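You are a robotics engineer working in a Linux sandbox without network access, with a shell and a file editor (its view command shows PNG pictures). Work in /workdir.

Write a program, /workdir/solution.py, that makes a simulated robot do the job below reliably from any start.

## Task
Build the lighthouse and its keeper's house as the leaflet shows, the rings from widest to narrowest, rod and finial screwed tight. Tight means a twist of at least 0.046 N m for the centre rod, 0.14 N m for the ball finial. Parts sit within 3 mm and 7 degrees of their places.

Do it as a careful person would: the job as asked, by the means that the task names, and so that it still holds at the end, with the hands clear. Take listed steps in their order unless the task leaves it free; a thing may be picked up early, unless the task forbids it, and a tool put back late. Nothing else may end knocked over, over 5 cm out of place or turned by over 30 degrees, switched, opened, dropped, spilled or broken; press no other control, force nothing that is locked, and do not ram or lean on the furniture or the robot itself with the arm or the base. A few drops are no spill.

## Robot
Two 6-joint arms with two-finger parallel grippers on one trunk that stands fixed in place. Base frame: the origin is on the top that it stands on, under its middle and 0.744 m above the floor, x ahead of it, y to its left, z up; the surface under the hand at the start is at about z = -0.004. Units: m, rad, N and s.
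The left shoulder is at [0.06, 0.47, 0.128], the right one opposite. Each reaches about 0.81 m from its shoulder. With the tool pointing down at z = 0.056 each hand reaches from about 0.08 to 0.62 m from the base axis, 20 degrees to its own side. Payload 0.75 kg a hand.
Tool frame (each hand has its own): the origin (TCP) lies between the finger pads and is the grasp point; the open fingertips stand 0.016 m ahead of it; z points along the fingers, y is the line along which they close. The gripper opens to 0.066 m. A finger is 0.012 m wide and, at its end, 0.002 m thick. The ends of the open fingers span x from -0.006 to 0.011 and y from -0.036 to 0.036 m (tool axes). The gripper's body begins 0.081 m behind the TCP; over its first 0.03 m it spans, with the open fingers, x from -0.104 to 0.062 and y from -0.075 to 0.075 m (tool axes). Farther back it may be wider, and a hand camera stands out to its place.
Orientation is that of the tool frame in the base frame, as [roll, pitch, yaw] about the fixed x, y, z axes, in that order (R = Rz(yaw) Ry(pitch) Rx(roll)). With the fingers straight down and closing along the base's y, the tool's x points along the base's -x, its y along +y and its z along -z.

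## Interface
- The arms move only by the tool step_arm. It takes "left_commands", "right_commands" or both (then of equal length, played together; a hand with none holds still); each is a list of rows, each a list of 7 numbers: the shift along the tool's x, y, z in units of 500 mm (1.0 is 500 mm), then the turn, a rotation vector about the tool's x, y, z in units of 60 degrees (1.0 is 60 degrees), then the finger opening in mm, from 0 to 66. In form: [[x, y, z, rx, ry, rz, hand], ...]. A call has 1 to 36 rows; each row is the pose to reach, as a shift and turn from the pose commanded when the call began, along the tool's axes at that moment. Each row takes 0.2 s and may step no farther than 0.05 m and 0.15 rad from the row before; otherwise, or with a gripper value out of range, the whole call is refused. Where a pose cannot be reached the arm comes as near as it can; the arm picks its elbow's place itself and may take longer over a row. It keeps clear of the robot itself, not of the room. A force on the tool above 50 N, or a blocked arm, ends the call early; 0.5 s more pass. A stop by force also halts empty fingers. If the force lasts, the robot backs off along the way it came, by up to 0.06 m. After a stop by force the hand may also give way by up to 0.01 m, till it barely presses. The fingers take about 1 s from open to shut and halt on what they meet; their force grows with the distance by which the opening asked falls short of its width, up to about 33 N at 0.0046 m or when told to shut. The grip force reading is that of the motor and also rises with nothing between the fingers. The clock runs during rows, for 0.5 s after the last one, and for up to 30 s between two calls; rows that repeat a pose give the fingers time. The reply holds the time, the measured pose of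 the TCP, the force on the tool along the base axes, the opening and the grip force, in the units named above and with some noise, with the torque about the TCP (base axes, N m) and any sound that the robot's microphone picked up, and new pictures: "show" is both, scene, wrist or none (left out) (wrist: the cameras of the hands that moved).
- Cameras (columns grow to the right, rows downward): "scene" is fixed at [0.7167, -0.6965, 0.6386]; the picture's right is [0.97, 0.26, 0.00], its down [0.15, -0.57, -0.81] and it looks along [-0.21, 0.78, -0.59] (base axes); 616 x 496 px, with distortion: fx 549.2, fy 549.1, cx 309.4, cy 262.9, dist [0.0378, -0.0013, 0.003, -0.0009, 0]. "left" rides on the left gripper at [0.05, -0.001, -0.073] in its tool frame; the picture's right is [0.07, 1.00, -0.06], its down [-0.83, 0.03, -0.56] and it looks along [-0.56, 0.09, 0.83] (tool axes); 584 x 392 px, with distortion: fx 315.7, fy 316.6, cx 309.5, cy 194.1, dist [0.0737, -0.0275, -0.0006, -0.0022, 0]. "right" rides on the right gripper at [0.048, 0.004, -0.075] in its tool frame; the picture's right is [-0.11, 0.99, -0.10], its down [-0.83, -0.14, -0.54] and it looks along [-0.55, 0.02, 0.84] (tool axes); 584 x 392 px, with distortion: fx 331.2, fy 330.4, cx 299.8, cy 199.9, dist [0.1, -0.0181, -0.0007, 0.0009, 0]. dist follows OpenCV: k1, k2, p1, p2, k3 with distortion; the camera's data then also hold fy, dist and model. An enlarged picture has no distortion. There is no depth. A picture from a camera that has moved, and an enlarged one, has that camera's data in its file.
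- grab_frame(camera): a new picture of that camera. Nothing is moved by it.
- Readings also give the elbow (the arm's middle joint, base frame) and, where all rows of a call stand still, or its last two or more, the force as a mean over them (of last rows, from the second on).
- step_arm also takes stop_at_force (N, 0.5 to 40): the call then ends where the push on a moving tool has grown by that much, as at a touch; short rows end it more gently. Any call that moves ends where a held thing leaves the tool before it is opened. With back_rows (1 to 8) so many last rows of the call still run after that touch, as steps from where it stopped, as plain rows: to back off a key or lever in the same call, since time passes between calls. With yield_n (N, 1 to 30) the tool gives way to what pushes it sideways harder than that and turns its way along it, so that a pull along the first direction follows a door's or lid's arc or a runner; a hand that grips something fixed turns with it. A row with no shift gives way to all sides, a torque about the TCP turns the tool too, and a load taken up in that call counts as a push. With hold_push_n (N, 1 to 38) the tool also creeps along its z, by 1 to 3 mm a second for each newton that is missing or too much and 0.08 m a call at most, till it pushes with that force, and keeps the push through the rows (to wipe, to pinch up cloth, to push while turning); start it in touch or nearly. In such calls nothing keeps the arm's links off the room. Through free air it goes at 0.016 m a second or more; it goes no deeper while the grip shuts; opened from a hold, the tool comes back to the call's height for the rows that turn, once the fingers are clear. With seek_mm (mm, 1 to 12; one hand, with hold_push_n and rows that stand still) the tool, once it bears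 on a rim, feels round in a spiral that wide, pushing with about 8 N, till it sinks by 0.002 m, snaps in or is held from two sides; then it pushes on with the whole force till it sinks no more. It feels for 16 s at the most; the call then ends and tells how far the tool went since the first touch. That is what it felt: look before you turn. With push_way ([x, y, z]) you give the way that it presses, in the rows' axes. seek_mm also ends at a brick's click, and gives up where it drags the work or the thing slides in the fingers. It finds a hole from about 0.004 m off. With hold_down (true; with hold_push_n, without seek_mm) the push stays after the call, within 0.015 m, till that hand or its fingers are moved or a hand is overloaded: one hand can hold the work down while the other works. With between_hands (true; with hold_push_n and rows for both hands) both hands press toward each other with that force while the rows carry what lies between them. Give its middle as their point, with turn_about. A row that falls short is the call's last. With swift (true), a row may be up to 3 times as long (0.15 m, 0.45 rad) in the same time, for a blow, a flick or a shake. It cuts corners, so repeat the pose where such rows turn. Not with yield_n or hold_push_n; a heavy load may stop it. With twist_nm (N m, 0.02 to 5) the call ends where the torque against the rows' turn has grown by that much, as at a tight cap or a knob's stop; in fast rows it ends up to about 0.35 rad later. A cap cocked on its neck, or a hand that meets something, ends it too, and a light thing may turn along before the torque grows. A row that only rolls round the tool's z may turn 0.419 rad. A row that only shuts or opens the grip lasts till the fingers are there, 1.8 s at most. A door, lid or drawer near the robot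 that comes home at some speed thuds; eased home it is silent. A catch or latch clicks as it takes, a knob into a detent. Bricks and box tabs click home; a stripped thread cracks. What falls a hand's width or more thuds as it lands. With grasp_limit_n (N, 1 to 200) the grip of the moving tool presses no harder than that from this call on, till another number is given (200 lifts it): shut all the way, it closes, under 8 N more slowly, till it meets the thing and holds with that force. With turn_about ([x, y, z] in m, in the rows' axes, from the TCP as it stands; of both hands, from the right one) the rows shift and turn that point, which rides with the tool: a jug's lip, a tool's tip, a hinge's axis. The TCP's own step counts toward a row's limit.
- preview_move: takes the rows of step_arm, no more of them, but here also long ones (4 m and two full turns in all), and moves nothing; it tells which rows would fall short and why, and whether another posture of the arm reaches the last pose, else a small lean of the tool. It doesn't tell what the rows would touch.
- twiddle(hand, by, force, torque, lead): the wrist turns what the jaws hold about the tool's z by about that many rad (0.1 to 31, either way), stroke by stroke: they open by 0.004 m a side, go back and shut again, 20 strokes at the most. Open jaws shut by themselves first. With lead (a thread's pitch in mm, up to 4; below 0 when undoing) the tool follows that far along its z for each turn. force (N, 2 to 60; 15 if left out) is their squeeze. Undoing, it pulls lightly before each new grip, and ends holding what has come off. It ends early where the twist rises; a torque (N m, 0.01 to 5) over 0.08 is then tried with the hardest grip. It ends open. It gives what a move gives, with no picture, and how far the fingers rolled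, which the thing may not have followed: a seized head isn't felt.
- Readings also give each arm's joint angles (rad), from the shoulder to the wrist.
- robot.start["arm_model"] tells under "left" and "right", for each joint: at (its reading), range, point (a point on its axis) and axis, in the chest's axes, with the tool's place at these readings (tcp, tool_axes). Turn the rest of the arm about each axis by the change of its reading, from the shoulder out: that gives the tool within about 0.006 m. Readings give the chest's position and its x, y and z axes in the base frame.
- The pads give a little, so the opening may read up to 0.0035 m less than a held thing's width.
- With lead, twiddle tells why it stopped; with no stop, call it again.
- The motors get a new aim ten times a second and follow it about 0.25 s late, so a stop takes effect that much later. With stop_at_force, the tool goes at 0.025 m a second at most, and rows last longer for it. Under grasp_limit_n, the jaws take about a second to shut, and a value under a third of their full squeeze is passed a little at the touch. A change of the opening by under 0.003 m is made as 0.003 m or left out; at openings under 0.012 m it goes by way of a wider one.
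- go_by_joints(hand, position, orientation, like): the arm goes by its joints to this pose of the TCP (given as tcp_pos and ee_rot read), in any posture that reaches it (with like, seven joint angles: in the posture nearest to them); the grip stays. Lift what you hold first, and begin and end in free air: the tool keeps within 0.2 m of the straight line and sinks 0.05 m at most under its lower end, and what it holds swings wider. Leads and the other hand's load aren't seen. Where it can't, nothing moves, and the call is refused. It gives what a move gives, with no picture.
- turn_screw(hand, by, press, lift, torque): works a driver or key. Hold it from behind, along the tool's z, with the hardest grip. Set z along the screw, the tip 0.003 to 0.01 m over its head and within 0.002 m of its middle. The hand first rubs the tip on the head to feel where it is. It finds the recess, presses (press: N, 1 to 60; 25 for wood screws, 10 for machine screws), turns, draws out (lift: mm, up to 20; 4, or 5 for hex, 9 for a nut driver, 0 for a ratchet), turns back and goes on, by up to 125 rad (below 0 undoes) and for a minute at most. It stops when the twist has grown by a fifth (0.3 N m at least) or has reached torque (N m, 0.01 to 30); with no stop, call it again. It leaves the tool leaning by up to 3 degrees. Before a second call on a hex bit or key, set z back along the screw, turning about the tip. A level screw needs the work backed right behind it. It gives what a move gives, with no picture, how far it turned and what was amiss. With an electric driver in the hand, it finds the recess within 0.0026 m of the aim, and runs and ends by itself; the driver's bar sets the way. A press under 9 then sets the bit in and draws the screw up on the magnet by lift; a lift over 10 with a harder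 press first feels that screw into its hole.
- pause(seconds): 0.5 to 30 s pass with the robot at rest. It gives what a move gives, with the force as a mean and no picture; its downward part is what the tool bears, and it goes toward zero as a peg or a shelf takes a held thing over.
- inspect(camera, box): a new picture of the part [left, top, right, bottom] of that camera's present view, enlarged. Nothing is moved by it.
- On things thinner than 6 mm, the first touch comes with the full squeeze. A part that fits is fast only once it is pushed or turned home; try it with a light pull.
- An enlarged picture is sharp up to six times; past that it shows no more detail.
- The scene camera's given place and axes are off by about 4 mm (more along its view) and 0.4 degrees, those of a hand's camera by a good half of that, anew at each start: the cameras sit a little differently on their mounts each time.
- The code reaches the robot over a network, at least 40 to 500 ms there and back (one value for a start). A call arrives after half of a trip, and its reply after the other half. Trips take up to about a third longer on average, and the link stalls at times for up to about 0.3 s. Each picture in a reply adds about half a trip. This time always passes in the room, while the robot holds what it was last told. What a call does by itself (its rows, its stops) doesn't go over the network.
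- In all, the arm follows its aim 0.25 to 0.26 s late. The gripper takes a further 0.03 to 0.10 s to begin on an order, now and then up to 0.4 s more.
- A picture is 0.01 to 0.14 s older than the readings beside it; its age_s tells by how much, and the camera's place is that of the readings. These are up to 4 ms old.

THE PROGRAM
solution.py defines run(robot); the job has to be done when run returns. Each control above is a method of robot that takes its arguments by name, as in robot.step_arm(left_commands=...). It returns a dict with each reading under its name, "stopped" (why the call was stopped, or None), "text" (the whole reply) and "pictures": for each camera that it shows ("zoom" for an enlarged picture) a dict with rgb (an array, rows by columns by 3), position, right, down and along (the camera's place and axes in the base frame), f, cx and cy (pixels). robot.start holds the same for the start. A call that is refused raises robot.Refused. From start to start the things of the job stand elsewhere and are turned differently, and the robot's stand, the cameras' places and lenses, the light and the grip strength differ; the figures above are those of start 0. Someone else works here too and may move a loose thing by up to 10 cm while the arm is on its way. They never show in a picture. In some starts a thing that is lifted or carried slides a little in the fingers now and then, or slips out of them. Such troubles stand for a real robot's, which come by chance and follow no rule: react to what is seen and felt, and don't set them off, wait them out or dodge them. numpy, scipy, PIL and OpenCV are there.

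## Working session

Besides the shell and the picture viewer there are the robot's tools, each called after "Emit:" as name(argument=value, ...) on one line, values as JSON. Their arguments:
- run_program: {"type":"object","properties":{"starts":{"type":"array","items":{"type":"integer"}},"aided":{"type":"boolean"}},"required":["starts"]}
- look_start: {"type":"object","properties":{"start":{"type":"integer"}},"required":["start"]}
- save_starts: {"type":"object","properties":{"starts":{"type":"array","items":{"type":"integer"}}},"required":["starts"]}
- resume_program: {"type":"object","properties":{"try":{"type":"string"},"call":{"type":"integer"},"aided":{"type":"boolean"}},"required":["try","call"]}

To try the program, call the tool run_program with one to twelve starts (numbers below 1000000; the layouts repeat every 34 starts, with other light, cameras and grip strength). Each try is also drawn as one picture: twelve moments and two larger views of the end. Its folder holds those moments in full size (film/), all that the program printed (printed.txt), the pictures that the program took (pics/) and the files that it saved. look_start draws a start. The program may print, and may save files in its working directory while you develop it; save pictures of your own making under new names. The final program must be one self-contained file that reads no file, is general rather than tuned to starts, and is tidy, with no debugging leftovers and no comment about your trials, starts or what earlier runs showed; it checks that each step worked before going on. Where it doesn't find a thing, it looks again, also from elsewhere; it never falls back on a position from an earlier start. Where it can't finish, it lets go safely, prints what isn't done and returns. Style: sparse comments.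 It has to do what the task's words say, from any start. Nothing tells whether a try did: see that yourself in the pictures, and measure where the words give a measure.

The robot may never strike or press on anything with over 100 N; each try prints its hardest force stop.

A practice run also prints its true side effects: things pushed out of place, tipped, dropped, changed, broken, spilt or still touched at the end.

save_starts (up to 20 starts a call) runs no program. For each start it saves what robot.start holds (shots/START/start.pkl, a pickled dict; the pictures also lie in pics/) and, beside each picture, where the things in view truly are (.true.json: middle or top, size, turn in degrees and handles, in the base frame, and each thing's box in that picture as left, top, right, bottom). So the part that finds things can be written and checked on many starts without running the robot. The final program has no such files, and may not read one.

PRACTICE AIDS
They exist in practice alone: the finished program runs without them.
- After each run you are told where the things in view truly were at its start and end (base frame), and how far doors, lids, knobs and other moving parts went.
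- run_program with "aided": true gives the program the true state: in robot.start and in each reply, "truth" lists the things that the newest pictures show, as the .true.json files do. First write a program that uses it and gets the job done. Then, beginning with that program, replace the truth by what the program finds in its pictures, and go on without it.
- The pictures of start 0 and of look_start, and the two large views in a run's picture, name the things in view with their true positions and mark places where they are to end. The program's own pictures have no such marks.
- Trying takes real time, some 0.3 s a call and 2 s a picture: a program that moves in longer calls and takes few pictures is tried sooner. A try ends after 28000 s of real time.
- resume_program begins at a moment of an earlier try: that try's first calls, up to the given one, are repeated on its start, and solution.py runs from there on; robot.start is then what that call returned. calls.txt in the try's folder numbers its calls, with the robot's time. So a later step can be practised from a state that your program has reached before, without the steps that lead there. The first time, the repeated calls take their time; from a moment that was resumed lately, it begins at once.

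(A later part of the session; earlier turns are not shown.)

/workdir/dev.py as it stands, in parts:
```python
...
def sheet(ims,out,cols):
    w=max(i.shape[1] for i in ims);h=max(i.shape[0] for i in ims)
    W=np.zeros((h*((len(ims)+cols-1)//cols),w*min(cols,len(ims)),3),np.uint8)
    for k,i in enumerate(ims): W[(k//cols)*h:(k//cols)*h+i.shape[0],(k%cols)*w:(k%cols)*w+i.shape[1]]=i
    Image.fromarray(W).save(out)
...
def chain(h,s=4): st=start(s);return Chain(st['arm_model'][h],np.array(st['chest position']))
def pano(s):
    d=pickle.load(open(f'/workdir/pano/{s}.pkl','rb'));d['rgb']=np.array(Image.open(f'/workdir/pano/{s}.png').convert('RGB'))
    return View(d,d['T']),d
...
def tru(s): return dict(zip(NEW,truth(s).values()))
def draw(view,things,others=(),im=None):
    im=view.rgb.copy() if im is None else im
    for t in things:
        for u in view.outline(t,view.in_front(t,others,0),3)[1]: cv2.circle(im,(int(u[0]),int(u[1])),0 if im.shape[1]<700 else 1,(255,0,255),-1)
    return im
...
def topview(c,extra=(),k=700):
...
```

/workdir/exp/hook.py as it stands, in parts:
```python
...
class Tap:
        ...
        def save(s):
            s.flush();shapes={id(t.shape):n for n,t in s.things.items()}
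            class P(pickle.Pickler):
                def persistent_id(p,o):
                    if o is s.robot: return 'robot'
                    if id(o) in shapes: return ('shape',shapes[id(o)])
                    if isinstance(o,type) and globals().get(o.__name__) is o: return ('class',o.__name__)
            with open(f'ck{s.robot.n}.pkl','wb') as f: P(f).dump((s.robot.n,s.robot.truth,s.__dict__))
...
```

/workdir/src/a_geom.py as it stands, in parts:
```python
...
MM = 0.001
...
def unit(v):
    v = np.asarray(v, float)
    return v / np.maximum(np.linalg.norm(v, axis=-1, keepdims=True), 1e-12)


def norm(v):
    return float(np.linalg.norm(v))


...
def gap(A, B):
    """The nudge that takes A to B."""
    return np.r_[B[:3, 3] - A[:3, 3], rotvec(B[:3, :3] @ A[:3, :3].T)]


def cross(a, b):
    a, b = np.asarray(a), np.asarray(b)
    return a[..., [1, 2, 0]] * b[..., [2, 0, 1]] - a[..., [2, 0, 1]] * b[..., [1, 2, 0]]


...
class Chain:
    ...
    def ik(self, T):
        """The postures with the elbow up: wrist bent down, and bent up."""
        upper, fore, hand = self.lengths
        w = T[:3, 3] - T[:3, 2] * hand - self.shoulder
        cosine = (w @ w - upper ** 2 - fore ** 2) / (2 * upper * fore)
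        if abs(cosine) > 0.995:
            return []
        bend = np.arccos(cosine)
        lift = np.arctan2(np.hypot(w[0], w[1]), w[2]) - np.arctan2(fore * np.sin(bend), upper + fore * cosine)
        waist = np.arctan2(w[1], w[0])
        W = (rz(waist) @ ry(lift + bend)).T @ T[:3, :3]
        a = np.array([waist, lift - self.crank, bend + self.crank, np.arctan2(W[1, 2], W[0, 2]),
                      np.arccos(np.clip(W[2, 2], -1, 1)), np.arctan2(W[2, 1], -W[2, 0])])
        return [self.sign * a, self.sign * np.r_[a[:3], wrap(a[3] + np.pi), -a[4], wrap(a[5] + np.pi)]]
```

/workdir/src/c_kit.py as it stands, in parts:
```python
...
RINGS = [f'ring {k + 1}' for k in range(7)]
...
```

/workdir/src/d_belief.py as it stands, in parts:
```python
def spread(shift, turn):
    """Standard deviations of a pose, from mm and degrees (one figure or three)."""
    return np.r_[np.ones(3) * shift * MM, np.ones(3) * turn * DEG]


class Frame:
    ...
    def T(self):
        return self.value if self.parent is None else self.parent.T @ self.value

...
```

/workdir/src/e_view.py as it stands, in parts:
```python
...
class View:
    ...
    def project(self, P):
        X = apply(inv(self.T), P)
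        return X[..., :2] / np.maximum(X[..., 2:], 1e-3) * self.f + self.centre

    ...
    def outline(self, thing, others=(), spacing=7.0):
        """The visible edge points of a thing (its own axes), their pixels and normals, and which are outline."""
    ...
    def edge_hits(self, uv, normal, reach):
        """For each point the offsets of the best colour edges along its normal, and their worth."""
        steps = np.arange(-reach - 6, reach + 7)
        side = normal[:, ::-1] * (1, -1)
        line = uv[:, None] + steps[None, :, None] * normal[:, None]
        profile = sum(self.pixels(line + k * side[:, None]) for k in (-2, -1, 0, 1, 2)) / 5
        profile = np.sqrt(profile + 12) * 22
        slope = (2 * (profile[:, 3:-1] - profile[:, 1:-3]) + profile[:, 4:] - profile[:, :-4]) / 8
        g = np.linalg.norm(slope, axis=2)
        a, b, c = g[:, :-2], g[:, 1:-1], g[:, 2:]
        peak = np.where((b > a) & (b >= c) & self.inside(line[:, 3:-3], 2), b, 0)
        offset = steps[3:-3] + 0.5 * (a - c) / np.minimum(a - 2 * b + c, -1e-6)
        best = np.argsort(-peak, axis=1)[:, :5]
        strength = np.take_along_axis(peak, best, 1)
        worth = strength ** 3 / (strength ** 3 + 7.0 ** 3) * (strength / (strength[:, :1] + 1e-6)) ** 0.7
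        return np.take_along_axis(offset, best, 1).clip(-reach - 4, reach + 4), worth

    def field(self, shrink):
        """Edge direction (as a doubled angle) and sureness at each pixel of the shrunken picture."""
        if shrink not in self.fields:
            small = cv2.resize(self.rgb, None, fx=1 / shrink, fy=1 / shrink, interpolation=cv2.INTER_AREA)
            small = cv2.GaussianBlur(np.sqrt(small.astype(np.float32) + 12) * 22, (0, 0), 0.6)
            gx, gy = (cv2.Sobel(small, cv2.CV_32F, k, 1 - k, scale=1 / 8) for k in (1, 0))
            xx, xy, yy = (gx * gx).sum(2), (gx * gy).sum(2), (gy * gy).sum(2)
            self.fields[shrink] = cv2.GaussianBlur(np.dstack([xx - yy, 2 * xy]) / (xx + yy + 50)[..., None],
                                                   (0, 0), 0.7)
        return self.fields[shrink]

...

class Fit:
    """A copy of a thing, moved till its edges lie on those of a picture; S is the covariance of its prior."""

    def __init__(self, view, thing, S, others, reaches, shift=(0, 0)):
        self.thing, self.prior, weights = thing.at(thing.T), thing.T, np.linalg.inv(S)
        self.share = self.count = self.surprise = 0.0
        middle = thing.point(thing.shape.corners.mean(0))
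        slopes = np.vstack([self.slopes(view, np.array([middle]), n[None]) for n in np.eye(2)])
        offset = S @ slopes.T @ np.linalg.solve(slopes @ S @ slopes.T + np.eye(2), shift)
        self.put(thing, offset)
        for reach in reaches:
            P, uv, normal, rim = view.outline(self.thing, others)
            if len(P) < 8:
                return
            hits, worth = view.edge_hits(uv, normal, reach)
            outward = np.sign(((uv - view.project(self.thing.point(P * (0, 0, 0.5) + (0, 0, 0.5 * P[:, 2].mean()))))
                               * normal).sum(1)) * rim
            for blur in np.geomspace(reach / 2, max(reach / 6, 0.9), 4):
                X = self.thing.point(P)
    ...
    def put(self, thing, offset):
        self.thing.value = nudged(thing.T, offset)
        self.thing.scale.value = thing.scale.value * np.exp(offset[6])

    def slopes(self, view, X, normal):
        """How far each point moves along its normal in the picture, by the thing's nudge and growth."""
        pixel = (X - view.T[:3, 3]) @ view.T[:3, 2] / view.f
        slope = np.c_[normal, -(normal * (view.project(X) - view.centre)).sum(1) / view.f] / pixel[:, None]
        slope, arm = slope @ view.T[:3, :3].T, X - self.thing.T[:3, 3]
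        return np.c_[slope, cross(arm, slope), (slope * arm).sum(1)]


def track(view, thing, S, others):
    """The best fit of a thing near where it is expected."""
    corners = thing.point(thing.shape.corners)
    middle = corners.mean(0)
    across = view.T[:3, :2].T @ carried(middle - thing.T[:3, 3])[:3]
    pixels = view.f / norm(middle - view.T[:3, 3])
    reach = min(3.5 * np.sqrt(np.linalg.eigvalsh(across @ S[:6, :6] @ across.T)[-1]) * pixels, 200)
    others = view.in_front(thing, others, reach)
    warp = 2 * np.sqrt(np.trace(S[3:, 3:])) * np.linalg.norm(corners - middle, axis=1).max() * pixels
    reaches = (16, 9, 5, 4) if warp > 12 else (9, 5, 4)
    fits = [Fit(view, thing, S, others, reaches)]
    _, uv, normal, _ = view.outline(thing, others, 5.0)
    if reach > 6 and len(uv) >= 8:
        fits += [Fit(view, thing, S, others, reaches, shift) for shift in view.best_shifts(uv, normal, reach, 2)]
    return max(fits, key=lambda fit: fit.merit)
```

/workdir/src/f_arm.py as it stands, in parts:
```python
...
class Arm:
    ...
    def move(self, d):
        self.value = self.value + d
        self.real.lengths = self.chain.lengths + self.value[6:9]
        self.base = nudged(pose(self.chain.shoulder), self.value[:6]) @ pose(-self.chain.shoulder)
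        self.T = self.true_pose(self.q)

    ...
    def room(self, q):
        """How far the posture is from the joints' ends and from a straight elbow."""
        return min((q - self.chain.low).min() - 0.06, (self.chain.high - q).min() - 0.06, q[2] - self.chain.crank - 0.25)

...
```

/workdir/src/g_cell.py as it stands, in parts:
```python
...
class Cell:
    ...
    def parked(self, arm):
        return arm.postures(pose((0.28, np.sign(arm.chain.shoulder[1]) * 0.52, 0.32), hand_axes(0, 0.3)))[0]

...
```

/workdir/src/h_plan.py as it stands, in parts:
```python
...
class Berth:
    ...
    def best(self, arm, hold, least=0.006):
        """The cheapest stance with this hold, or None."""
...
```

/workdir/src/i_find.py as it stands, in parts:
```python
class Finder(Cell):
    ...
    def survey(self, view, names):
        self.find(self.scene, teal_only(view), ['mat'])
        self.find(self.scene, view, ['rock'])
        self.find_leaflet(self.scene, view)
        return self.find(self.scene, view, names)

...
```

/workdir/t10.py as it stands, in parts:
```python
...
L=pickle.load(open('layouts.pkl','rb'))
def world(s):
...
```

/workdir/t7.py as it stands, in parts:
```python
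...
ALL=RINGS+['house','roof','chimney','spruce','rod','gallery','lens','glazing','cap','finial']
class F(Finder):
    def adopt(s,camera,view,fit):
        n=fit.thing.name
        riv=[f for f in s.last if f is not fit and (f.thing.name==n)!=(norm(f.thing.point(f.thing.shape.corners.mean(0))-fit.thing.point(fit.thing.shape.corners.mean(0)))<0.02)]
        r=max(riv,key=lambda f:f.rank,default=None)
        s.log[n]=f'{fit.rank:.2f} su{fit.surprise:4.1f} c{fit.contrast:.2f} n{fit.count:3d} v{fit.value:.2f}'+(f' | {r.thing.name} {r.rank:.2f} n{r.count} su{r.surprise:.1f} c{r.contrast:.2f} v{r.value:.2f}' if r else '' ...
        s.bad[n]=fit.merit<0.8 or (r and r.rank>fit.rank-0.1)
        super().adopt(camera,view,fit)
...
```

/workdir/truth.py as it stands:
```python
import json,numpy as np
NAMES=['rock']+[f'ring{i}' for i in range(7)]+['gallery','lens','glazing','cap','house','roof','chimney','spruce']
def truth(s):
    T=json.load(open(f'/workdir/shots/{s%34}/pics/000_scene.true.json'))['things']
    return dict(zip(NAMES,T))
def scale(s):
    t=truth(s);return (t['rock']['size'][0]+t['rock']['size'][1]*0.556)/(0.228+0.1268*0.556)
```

```bash
cd /workdir && cat > t12.py <<'E'
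from t10 import *
sheet([topview(world(s),k=480)[:360] for s in (8,9,11,12)],'v/m.png',2)
E
python3 t12.py; sed -i 's/^class F(Finder):/class F(Finder):\n    def sightings(s,*a):\n        f=super().sightings(*a)\n        if getattr(s,"ch",None) is not a[2]: s.ch=a[2];s.last=[]\n        s.last+=f;return f/' t7.py; python3 t7.py 69 72 76 77 80 90 | cut -c1-150
```

```text
69 missing ['ring 6'] t 14.6 scale 1.008
  rock     0.85 su 1.2 c0.81 n180 v0.64 | rock 0.45 n178 su0.4 c0.53 v0.29 [14.  2. -0.] tilt 0
  rod      0.98 su 0.4 c0.99 n111 v0.80 | rod 0.95 n87 su3.0 c0.54 v0.65  tilt 90
  ring 2   0.97 su 0.3 c0.73 n 60 v0.71 | ring 2 0.91 n71 su1.4 c0.55 v0.45 [15.  1. -0.] tilt 0
  ring 4   0.94 su 4.2 c0.73 n 56 v0.55 | ring 4 0.93 n65 su0.3 c0.63 v0.74 [ -27. -559.   -0.] tilt 1
  roof     0.79 su 2.8 c0.84 n 92 v0.40 | roof 0.57 n92 su1.9 c0.32 v0.32 [17.  4.  3.] tilt 5
72 missing [] t 11.1 scale 0.993
  rock     0.85 su 2.7 c0.84 n208 v0.61 | rock 0.40 n207 su0.5 c0.64 v0.23 [ 6. -5.  3.] tilt 0
  rod      0.97 su 0.2 c0.85 n128 v0.73 | rod 0.92 n119 su0.5 c0.85 v0.73  tilt 90
76 missing [] t 19.8 scale 1.010
  rock     0.74 su 1.6 c0.48 n178 v0.57 | rock 0.45 n168 su1.6 c0.46 v0.21 [ 5.  4. -3.] tilt 0
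  ring 1   0.99 su 0.6 c0.93 n 80 v0.92 | ring 1 0.97 n63 su1.5 c0.80 v0.54 [ 4.  4. -3.] tilt 0
  ring 3   0.99 su 0.4 c0.75 n 58 v0.86 | ring 1 0.97 n63 su1.5 c0.80 v0.54 [ 4.  0. -3.] tilt 0
  rod      0.98 su 0.3 c0.91 n121 v0.76 | rod 0.90 n126 su0.2 c0.91 v0.73  tilt 89
  roof     0.76 su 1.1 c0.79 n 79 v0.50 | roof 0.74 n102 su0.5 c0.50 v0.57 [ 4. -1. -5.] tilt 1
77 missing [] t 13.3 scale 0.993
  rock     0.89 su 1.5 c0.89 n194 v0.59 | rock 0.41 n175 su0.9 c0.53 v0.24 [10. 16.  3.] tilt 0
  rod      1.00 su 0.2 c0.94 n119 v0.78 | rod 0.91 n122 su0.3 c0.94 v0.72  tilt 89
  ring 3   0.99 su 0.9 c0.94 n 69 v0.90 | ring 1 0.90 n76 su12.7 c0.91 v0.55 [10. 14.  3.] tilt 1
  ring 1   0.97 su 1.6 c0.87 n 72 v0.80 | ring 1 0.90 n76 su12.7 c0.91 v0.55 [ 6. 17.  2.] tilt 8
  ring 2   0.97 su 0.2 c1.02 n 65 v0.80 | ring 2 0.90 n64 su6.3 c0.92 v0.53 [10. 18.  3.] tilt 0
  ring 6   0.94 su 0.0 c1.06 n 63 v0.85 | ring 4 0.92 n70 su3.6 c0.83 v0.51 [ 8. 15.  4.] tilt 0
  ring 4   0.93 su 0.2 c0.96 n 58 v0.81 | ring 4 0.92 n70 su3.6 c0.83 v0.51 [ 7. 19.  2.] tilt 0
  finial   0.88 su 2.7 c1.03 n 20 v0.69 | finial 0.86 n22 su0.9 c0.71 v0.79  tilt 13
  gallery  0.74 su 0.9 c0.96 n136 v0.59 | gallery 0.63 n88 su11.0 c0.49 v0.61 [10. 19. -1.] tilt 1
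80 missing [] t 16.3 scale 1.002
  rock     0.80 su 2.6 c0.38 n203 v0.49 | rock 0.40 n179 su1.6 c0.39 v0.23 [-1. -4. -0.] tilt 0
  ring 7   1.00 su 0.3 c0.88 n 57 v0.87 | ring 5 0.98 n65 su2.6 c0.86 v0.52 [-1. -4.  0.] tilt 0
  ring 5   0.99 su 0.3 c0.76 n 53 v0.84 | ring 5 0.98 n65 su2.6 c0.86 v0.52 [ 1. -5. -0.] tilt 0
  ring 2   0.96 su 0.1 c0.82 n 74 v0.86 | ring 2 0.91 n68 su3.1 c0.69 v0.56 [-1. -3.  1.] tilt 0
  ring 4   0.93 su 0.0 c0.76 n 62 v0.79 | ring 2 0.91 n68 su3.1 c0.69 v0.56 [ 2. -2.  1.] tilt 0
  gallery  0.78 su 0.4 c1.04 n136 v0.55 | gallery 0.60 n84 su6.7 c0.71 v0.53 [ 2. -5. -3.] tilt 1
90 missing [] t 19.2 scale 1.006
  rock     0.78 su 4.1 c0.84 n213 v0.41 | rock 0.37 n203 su2.4 c0.52 v0.30 [-8. -9. -2.] tilt 0
  rod      0.96 su 0.3 c0.69 n134 v0.69 | rod 0.91 n131 su0.1 c0.69 v0.72  tilt 91
```

View /workdir/v/m.png

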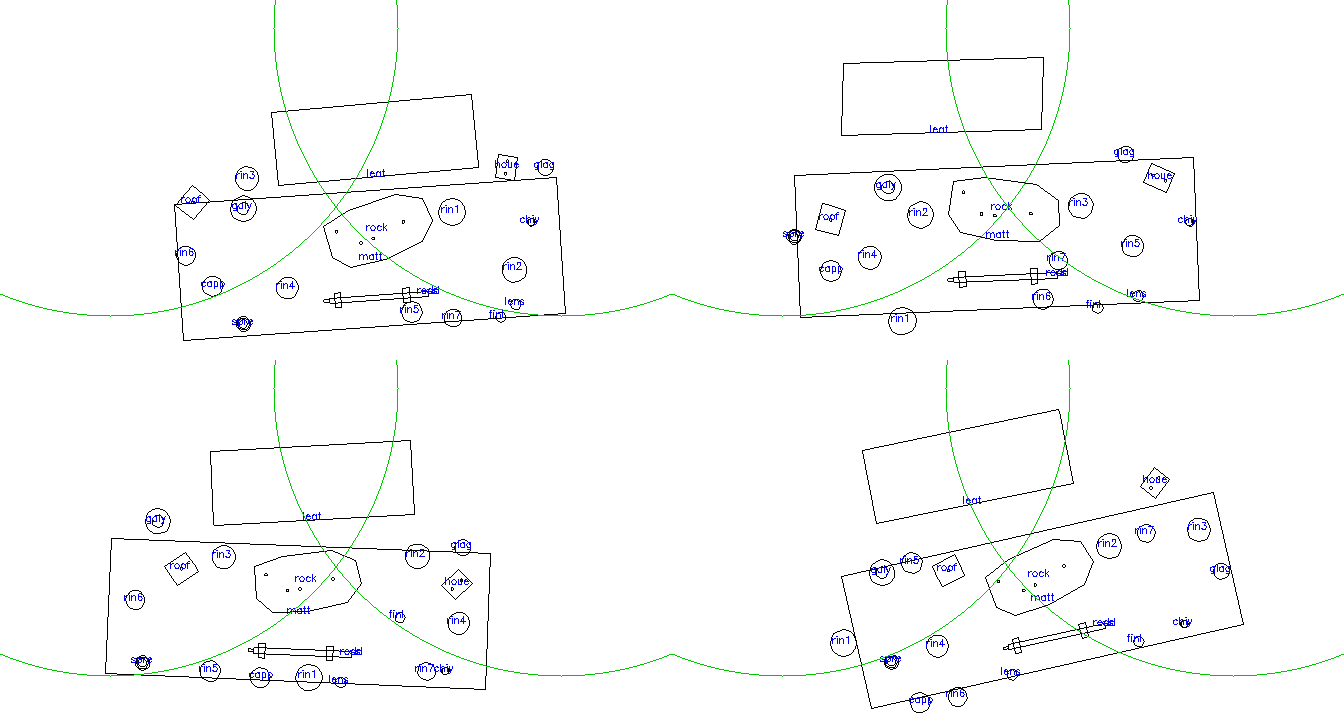

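```bash
cd /workdir && cat > t12.py <<'E'
from t10 import *
o=[]
for s in range(34):
    P={n:np.array(t['centre']) for n,t in tru(s).items()}
    if 'finial' in L[s]: P['finial']=L[s]['finial'][:3,3]
    o+=[(round(min(norm(p[:2]-(.06,y)) for y in(.47,-.47)),3),s,n) for n,p in P.items()]
print(sorted(o)[::-1][:16]);print(chain('left').lengths,chain('left').crank,chain('left').low,chain('left').high)
print([(s,round((L[s]['rock'][2,3]-L[s]['table'][2,3])/MM,1)) for s in range(34)])
im=np.array(Image.open('v/p69.png'));v,d=pano(69);tr=tru(69);ims=[]
for n in('ring 2','ring 4','ring 6','roof'):
    u=v.project(np.array(tr[n]['centre'])+(.014,.002,0)).astype(int);ims.append(cv2.resize(im[u[1]-60:u[1]+60,u[0]-60:u[0]+60],None,fx=3,fy=3))
sheet(ims,'v/m.png',4)
E
python3 t12.py
```

```text
[(0.766, 11, 'lens'), (0.753, 31, 'finial'), (0.753, 12, 'lens'), (0.752, 27, 'lens'), (0.749, 4, 'ring 4'), (0.744, 27, 'ring 7'), (0.742, 26, 'finial'), (0.739, 32, 'ring 1'), (0.739, 12, 'ring 6'), (0.736, 17, 'ring 5'), (0.734, 28, 'lens'), (0.734, 3, 'ring 7'), (0.731, 11, 'ring 1'), (0.73, 16, 'chimney'), (0.729, 29, 'chimney'), (0.728, 21, 'lens')]
[0.31 0.3  0.2 ] 0.19602398510131064 [-3.05 -1.82  0.03 -3.05 -1.83 -3.05] [3.05 1.22 3.11 3.05 2.2  3.05]
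[(0, np.float64(6.5)), (1, np.float64(6.5)), (2, np.float64(6.5)), (3, np.float64(6.5)), (4, np.float64(6.5)), (5, np.float64(6.5)), (6, np.float64(6.5)), (7, np.float64(6.5)), (8, np.float64(6.5)), (9, np.float64(6.5)), (10, np.float64(6.5)), (11, np.float64(6.5)), (12, np.float64(6.5)), (13, np.float64(6.5)), (14, np.float64(6.5)), (15, np.float64(6.5)), (16, np.float64(6.5)), (17, np.float64(6.5)), (18, np.float64(6.5)), (19, np.float64(6.5)), (20, np.float64(6.5)), (21, np.float64(6.5)), (22, np.float64(6.5)), (23, np.float64(6.5)), (24, np.float64(6.5)), (25, np.float64(6.5)), (26, np.float64(6.5)), (27, np.float64(6.5)), (28, np.float64(6.5)), (29, np.float64(6.5)), (30, np.float64(6.5)), (31, np.float64(6.5)), (32, np.float64(6.5)), (33, np.float64(6.5))]
```

View /workdir/v/m.png

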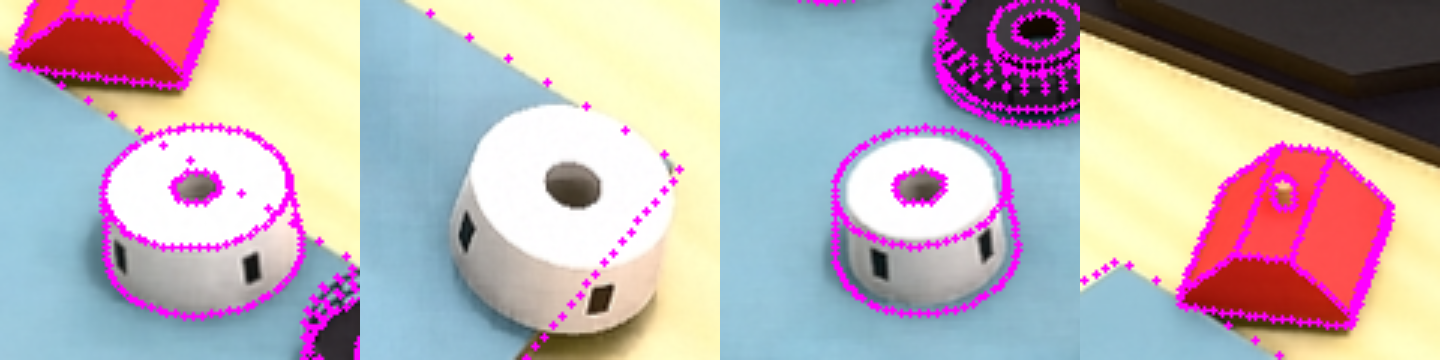

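```bash
cd /workdir && python3 - <<'E'
p='src/e_view.py';s=open(p).read()
old=s[s.index("        worth = strength ** 3"):s.index("    def field(self")]
new='''        offset, way = np.take_along_axis(offset, best, 1), unit(np.take_along_axis(slope[:, 1:-1], best[..., None], 1))
        # A sharpened picture has a weaker edge of the opposite sense on each side of a true one.
        halo = ((abs(offset[:, None] - offset[..., None]) < 4.5) & (way @ way.transpose(0, 2, 1) < -0.7)
                & (strength[:, None] > 1.7 * strength[..., None])).any(2)
        worth = strength ** 3 / (strength ** 3 + 7.0 ** 3) * (strength / (strength[:, :1] + 1e-6)) ** 0.7
        return offset.clip(-reach - 4, reach + 4), worth * np.where(halo, 0.25, 1)

'''
s=s.replace(old,new);open(p,'w').write(s)
p='src/f_arm.py';s=open(p).read()
s=s.replace("return min((q - self.chain.low).min() - 0.06, (self.chain.high - q).min() - 0.06, q[2] - self.chain.crank - 0.25)","return min(np.minimum(q - self.chain.low, self.chain.high - q).min() - 0.06,\n                   0.7 * (q[2] - self.chain.crank - 0.14))")
s=s.replace("","");open(p,'w').write(s)
p='src/a_geom.py';s=open(p).read();s=s.replace("abs(cosine) > 0.995","abs(cosine) > 0.998");open(p,'w').write(s)
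E
python3 t7.py 69 72 76 77 80 90 | cut -c1-150
```

```text
69 missing [] t 16.9 scale 1.008
  rock     0.83 su 1.3 c0.81 n180 v0.64 | rock 0.43 n178 su0.5 c0.53 v0.29 [14.  3.  0.] tilt 0
  rod      0.98 su 0.3 c0.99 n111 v0.80 | rod 0.95 n102 su3.8 c0.54 v0.56  tilt 90
  ring 2   0.95 su 0.8 c0.55 n 71 v0.44 | ring 2 0.95 n60 su0.3 c0.73 v0.71 [142. 652.   0.] tilt 1
  roof     0.79 su 2.5 c0.84 n 92 v0.39 | roof 0.50 n106 su14.4 c0.36 v0.30 [18.  5.  3.] tilt 5
  gallery  0.78 su 0.5 c1.05 n136 v0.61 | gallery 0.66 n86 su6.7 c0.73 v0.60 [17.  5. -1.] tilt 1
  ring 4   0.67 su 4.3 c0.55 n 56 v0.60 | ring 4 0.41 n46 su10.0 c0.18 v0.22 [-112. -645.    3.] tilt 178
72 missing [] t 11.8 scale 0.994
  rock     0.85 su 2.7 c0.84 n208 v0.61 | rock 0.39 n207 su0.5 c0.64 v0.23 [ 6. -5.  3.] tilt 0
  rod      0.95 su 0.2 c0.85 n128 v0.73 | rod 0.90 n119 su0.5 c0.85 v0.73  tilt 90
  ring 4   0.94 su 0.8 c0.91 n 66 v0.78 | ring 2 0.85 n73 su10.5 c0.83 v0.50 [ 3. -6.  3.] tilt 1
  ring 2   0.93 su 1.2 c1.05 n 87 v0.88 | ring 2 0.85 n73 su10.5 c0.83 v0.50 [ 5. -3.  4.] tilt 1
76 missing [] t 22.4 scale 1.011
  rock     0.73 su 1.6 c0.48 n178 v0.57 | rock 0.43 n180 su2.6 c0.46 v0.22 [ 5.  4. -3.] tilt 0
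  ring 1   0.99 su 0.5 c0.93 n 80 v0.92 | ring 1 0.97 n63 su1.5 c0.80 v0.54 [ 4.  4. -3.] tilt 0
  rod      0.98 su 0.3 c0.91 n121 v0.76 | rod 0.88 n126 su0.2 c0.91 v0.73  tilt 90
  ring 3   0.97 su 0.2 c0.75 n 58 v0.86 | ring 1 0.97 n63 su1.5 c0.80 v0.54 [ 4.  1. -3.] tilt 0
  roof     0.77 su 0.8 c0.79 n 79 v0.49 | roof 0.70 n102 su1.3 c0.50 v0.57 [ 4. -1. -5.] tilt 1
  gallery  0.77 su 0.1 c1.08 n136 v0.58 | gallery 0.55 n137 su2.3 c0.74 v0.62 [ 5.  2. -7.] tilt 0
77 missing [] t 16.3 scale 0.991
  rock     0.87 su 1.3 c0.89 n194 v0.59 | rock 0.40 n175 su0.7 c0.53 v0.24 [10. 17.  3.] tilt 0
  ring 3   0.99 su 0.8 c0.94 n 69 v0.90 | ring 1 0.91 n76 su10.0 c0.91 v0.55 [10. 14.  4.] tilt 1
  ring 1   0.97 su 1.6 c0.87 n 72 v0.80 | ring 1 0.91 n76 su10.0 c0.91 v0.55 [ 6. 17.  3.] tilt 8
  ring 2   0.96 su 0.1 c1.02 n 65 v0.81 | ring 2 0.88 n64 su7.3 c0.92 v0.53 [10. 20.  4.] tilt 0
  ring 6   0.94 su 0.0 c1.06 n 63 v0.85 | ring 4 0.92 n69 su3.4 c0.83 v0.51 [ 8. 15.  5.] tilt 0
  ring 4   0.91 su 0.2 c0.96 n 59 v0.80 | ring 4 0.92 n69 su3.4 c0.83 v0.51 [ 7. 20.  3.] tilt 0
  finial   0.88 su 2.9 c1.03 n 20 v0.68 | finial 0.86 n22 su1.0 c0.72 v0.80  tilt 13
  gallery  0.73 su 0.6 c0.96 n136 v0.60 | gallery 0.62 n88 su11.1 c0.64 v0.62 [10. 20. -0.] tilt 1
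80 missing [] t 24.3 scale 1.004
  rock     0.78 su 1.8 c0.38 n203 v0.58 | rock 0.42 n174 su1.5 c0.61 v0.24 [-2. -5. -1.] tilt 0
  ring 2   0.96 su 0.1 c0.82 n 74 v0.86 | ring 2 0.88 n68 su4.2 c0.69 v0.58 [-2. -2.  1.] tilt 0
  ring 4   0.92 su 0.0 c0.76 n 62 v0.80 | ring 2 0.88 n68 su4.2 c0.69 v0.58 [-1. -4.  1.] tilt 0
  gallery  0.73 su 0.4 c1.04 n136 v0.54 | gallery 0.53 n134 su5.6 c0.71 v0.60 [-1. -5. -4.] tilt 1
90 missing [] t 14.3 scale 1.007
  rock     0.81 su 4.3 c0.84 n213 v0.42 | rock 0.36 n202 su0.2 c0.52 v0.36 [-5. -9. -1.] tilt 0
  rod      0.95 su 0.3 c0.68 n134 v0.69 | rod 0.91 n131 su0.2 c0.68 v0.72  tilt 90
  gallery  0.80 su 1.3 c0.90 n160 v0.61 | gallery 0.61 n102 su10.7 c0.57 v0.62 [-5. -9. -5.] tilt 1
  chimney  0.79 su 0.2 c0.36 n 35 v0.61 | chimney 0.28 n38 su0.5 c0.47 v0.23 [ -4. -16.   3.] tilt 87
```

```bash
cd /workdir && python3 - <<'E'
from dev import *
im=np.array(Image.open('v/p69.png'));v,d=pano(69);tr=tru(69);ims=[]
for n in('ring 2','ring 4','ring 6'):
    u=v.project(np.array(tr[n]['centre'])+(.014,.002,0)).astype(int);ims.append(cv2.resize(im[u[1]-60:u[1]+60,u[0]-60:u[0]+60],None,fx=3,fy=3))
    print(n,tr[n]['size'],v.f/norm(v.T[:3,3]-tr[n]['centre'])/1000)
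sheet(ims,'v/m.png',4)
u=v.project(np.array(tr['ring 4']['centre'])+(.014,.002,0)).astype(int)
print(v.rgb[u[1],u[0]-42:u[0]-22].T)
h,w=v.edge_hits(np.array([[u[0]-34.,u[1]]]),np.array([[1.,0]]),4);print(h,w)
E
```

```text
ring 2 [0.052, 0.052, 0.023] 1.2247773526383494
ring 4 [0.046, 0.046, 0.023] 1.4845847965706425
ring 6 [0.04, 0.04, 0.023] 1.3001122931957867
[[135 137 136 134 136 139 137 133 133 131 131 131 131 128 131 123 161 219 199 247]
 [178 179 178 177 177 180 177 174 174 172 172 171 170 165 166 154 181 226 198 244]
 [197 197 197 197 198 201 198 194 194 192 191 190 188 183 185 170 191 229 196 241]]
[[-1.04 -3.95 -7.21 -8.    8.  ]] [[0.07 0.   0.   0.   0.  ]]
```

View /workdir/v/m.png

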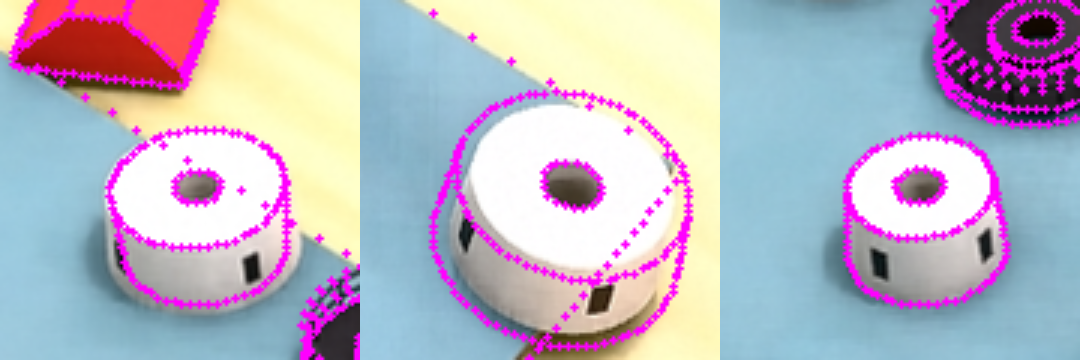

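```bash
cd /workdir && python3 - <<'E'
from dev import *
v,d=pano(69)
class F(Finder):
    def adopt(s,camera,view,fit):
        if fit.thing.name in ('ring 2','ring 1','mat','rock'):
            print(fit.thing.name,fit.thing.scale.value/s.scale.value,fit.share,fit.surprise,np.sqrt(s.belief.cov[s.scale.span,s.scale.span])*100,gap(fit.prior,fit.thing.T)/spread(1,1))
            if fit.thing.name=='ring 2':
                im=draw(view,[fit.thing]);u=view.project(fit.thing.T[:3,3]).astype(int);Image.fromarray(cv2.resize(im[u[1]-70:u[1]+50,u[0]-60:u[0]+60],None,fx=3,fy=3)).save('v/m.png')
                P,uv,n,r=view.outline(fit.thing);h,w=view.edge_hits(uv,n,4);print(h[:40:3,0],w[:40:3,0])
        super().adopt(camera,view,fit)
c=F(SimpleNamespace(start=d['start']))
for a in c.arms: a.q=c.parked(a);a.move(0)
c.survey(v,RINGS)
E
```

```text
mat 0.9841022394862277 0.8529933494444353 1.5030474941910121 [[3.5]] [ 1.11  9.48 -6.71  0.24 -0.51 -0.03]
rock 1.0090494290245646 0.8380870404963692 1.2607187631446424 [[0.76]] [-0.3  -0.37  0.31  0.01  0.14  0.31]
ring 1 0.9966415672702137 0.9707301219384517 0.6844850830374976 [[0.63]] [ 0.11 -0.69 -0.1   0.02 -0.36 -0.27]
ring 2 1.0045767795516267 0.9600598812103271 0.775745704775185 [[0.57]] [-1.13 -1.59  0.05  0.35 -0.47 -4.4 ]
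[ 4.32  4.26  5.01  4.69  5.13  0.99  3.79 -2.43  4.59  5.27  4.9   4.15  4.32  4.43] [0.99 1.   1.   0.32 0.78 0.95 0.98 1.   0.89 0.9  0.99 0.82 0.92 0.99]
```

View /workdir/v/m.png

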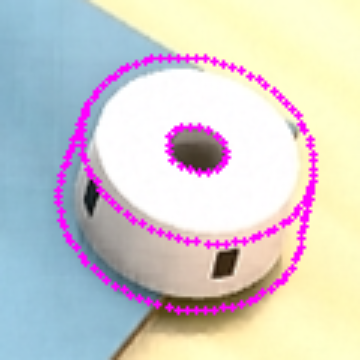

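```bash
cd /workdir && python3 - <<'E'
import dev
from dev import *
src=open('src/e_view.py').read()
src=src[src.index('class Fit'):src.index('def track')].replace("                self.put(thing, offset)\n        near","                self.put(thing, offset);self.h=getattr(self,'h',[])+[(reach,round(blur,1),round(offset[6]*100,1),round(float(np.median(abs(miss[:,0]))),1),round(float(offset@weights@offset)))]\n        near")
exec(src,dev.__dict__)
v,d=pano(69)
class F(Finder):
    def adopt(s,camera,view,fit):
        if fit.thing.name=='ring 2': print(np.array(fit.h).T)
        super().adopt(camera,view,fit)
c=F(SimpleNamespace(start=d['start']))
for a in c.arms: a.q=c.parked(a);a.move(0)
c.survey(v,RINGS)
E
```

```text
[[ 9.   9.   9.   9.   5.   5.   5.   5.   4.   4.   4.   4. ]
 [ 4.5  3.1  2.2  1.5  2.5  1.8  1.3  0.9  2.   1.5  1.2  0.9]
 [-2.1 -2.9 -3.2 -2.8 -3.5 -3.3 -1.3 -0.8 -2.5 -0.1 -0.1 -0.1]
 [ 5.4  4.1  3.5  3.3  3.1  2.7  2.1  0.9  4.   0.6  0.2  0.3]
 [ 6.  13.  18.  21.  22.  26.  23.  20.  13.   1.   1.   1. ]]
```

```bash
cd /workdir && python3 - <<'E'
p='src/e_view.py';s=open(p).read()
s=s.replace('''        return np.c_[slope, cross(arm, slope), (slope * arm).sum(1)]
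''','''        turn, axis = cross(arm, slope), self.thing.T[:3, 2] * (not self.thing.shape.lines)
        return np.c_[slope, turn - np.outer(turn @ axis, axis), (slope * arm).sum(1)]
''');open(p,'w').write(s)
E
python3 t7.py 69 72 76 77 80 90 | cut -c1-150
```

```text
69 missing [] t 16.4 scale 1.006
  rock     0.83 su 1.3 c0.81 n180 v0.64 | rock 0.43 n178 su0.5 c0.53 v0.29 [14.  3.  1.] tilt 0
  roof     0.79 su 2.6 c0.84 n 92 v0.39 | roof 0.56 n90 su0.8 c0.32 v0.31 [18.  5.  3.] tilt 5
  gallery  0.77 su 0.5 c1.05 n136 v0.61 | gallery 0.71 n86 su7.6 c0.73 v0.59 [17.  4. -0.] tilt 1
72 missing [] t 14.3 scale 0.991
  rock     0.85 su 2.7 c0.84 n208 v0.61 | rock 0.39 n207 su0.5 c0.64 v0.23 [ 5. -5.  2.] tilt 0
  rod      0.95 su 0.2 c0.85 n128 v0.73 | rod 0.90 n119 su0.5 c0.85 v0.73  tilt 90
  gallery  0.78 su 2.8 c0.64 n185 v0.60 | gallery 0.66 n116 su22.0 c0.51 v0.70 [ 5. -3. -2.] tilt 0
76 missing [] t 23.3 scale 1.010
  rock     0.73 su 1.6 c0.48 n178 v0.57 | rock 0.43 n180 su2.6 c0.46 v0.22 [ 5.  4. -3.] tilt 0
  rod      0.98 su 0.3 c0.91 n121 v0.76 | rod 0.88 n126 su0.2 c0.91 v0.73  tilt 89
  gallery  0.76 su 0.1 c1.08 n136 v0.59 | gallery 0.56 n137 su2.3 c0.74 v0.62 [ 5.  2. -6.] tilt 0
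  roof     0.76 su 1.0 c0.79 n 78 v0.50 | roof 0.70 n102 su1.2 c0.50 v0.57 [ 4. -0. -5.] tilt 1
77 missing [] t 13.6 scale 0.993
  rock     0.87 su 1.3 c0.89 n194 v0.59 | rock 0.40 n175 su0.7 c0.53 v0.24 [10. 17.  3.] tilt 0
  finial   0.88 su 2.9 c1.03 n 20 v0.68 | finial 0.86 n22 su1.0 c0.72 v0.80  tilt 13
  gallery  0.72 su 0.7 c0.96 n136 v0.60 | gallery 0.62 n88 su10.8 c0.63 v0.63 [10. 20. -1.] tilt 1
80 missing [] t 21.0 scale 1.004
  rock     0.78 su 1.8 c0.38 n203 v0.58 | rock 0.42 n174 su1.5 c0.61 v0.24 [-2. -4. -0.] tilt 0
  gallery  0.72 su 0.3 c1.04 n136 v0.55 | gallery 0.53 n84 su9.1 c0.71 v0.53 [-0. -5. -3.] tilt 1
90 missing [] t 13.1 scale 1.007
  rock     0.81 su 4.3 c0.84 n213 v0.42 | rock 0.36 n202 su0.2 c0.52 v0.36 [-5. -9. -1.] tilt 0
  rod      0.95 su 0.3 c0.68 n134 v0.69 | rod 0.91 n131 su0.2 c0.68 v0.72  tilt 90
  gallery  0.80 su 1.3 c0.90 n160 v0.61 | gallery 0.60 n102 su10.9 c0.57 v0.63 [-5. -9. -5.] tilt 1
  chimney  0.80 su 0.2 c0.36 n 35 v0.59 | chimney 0.31 n38 su0.5 c0.47 v0.23 [ -4. -16.   3.] tilt 87
```

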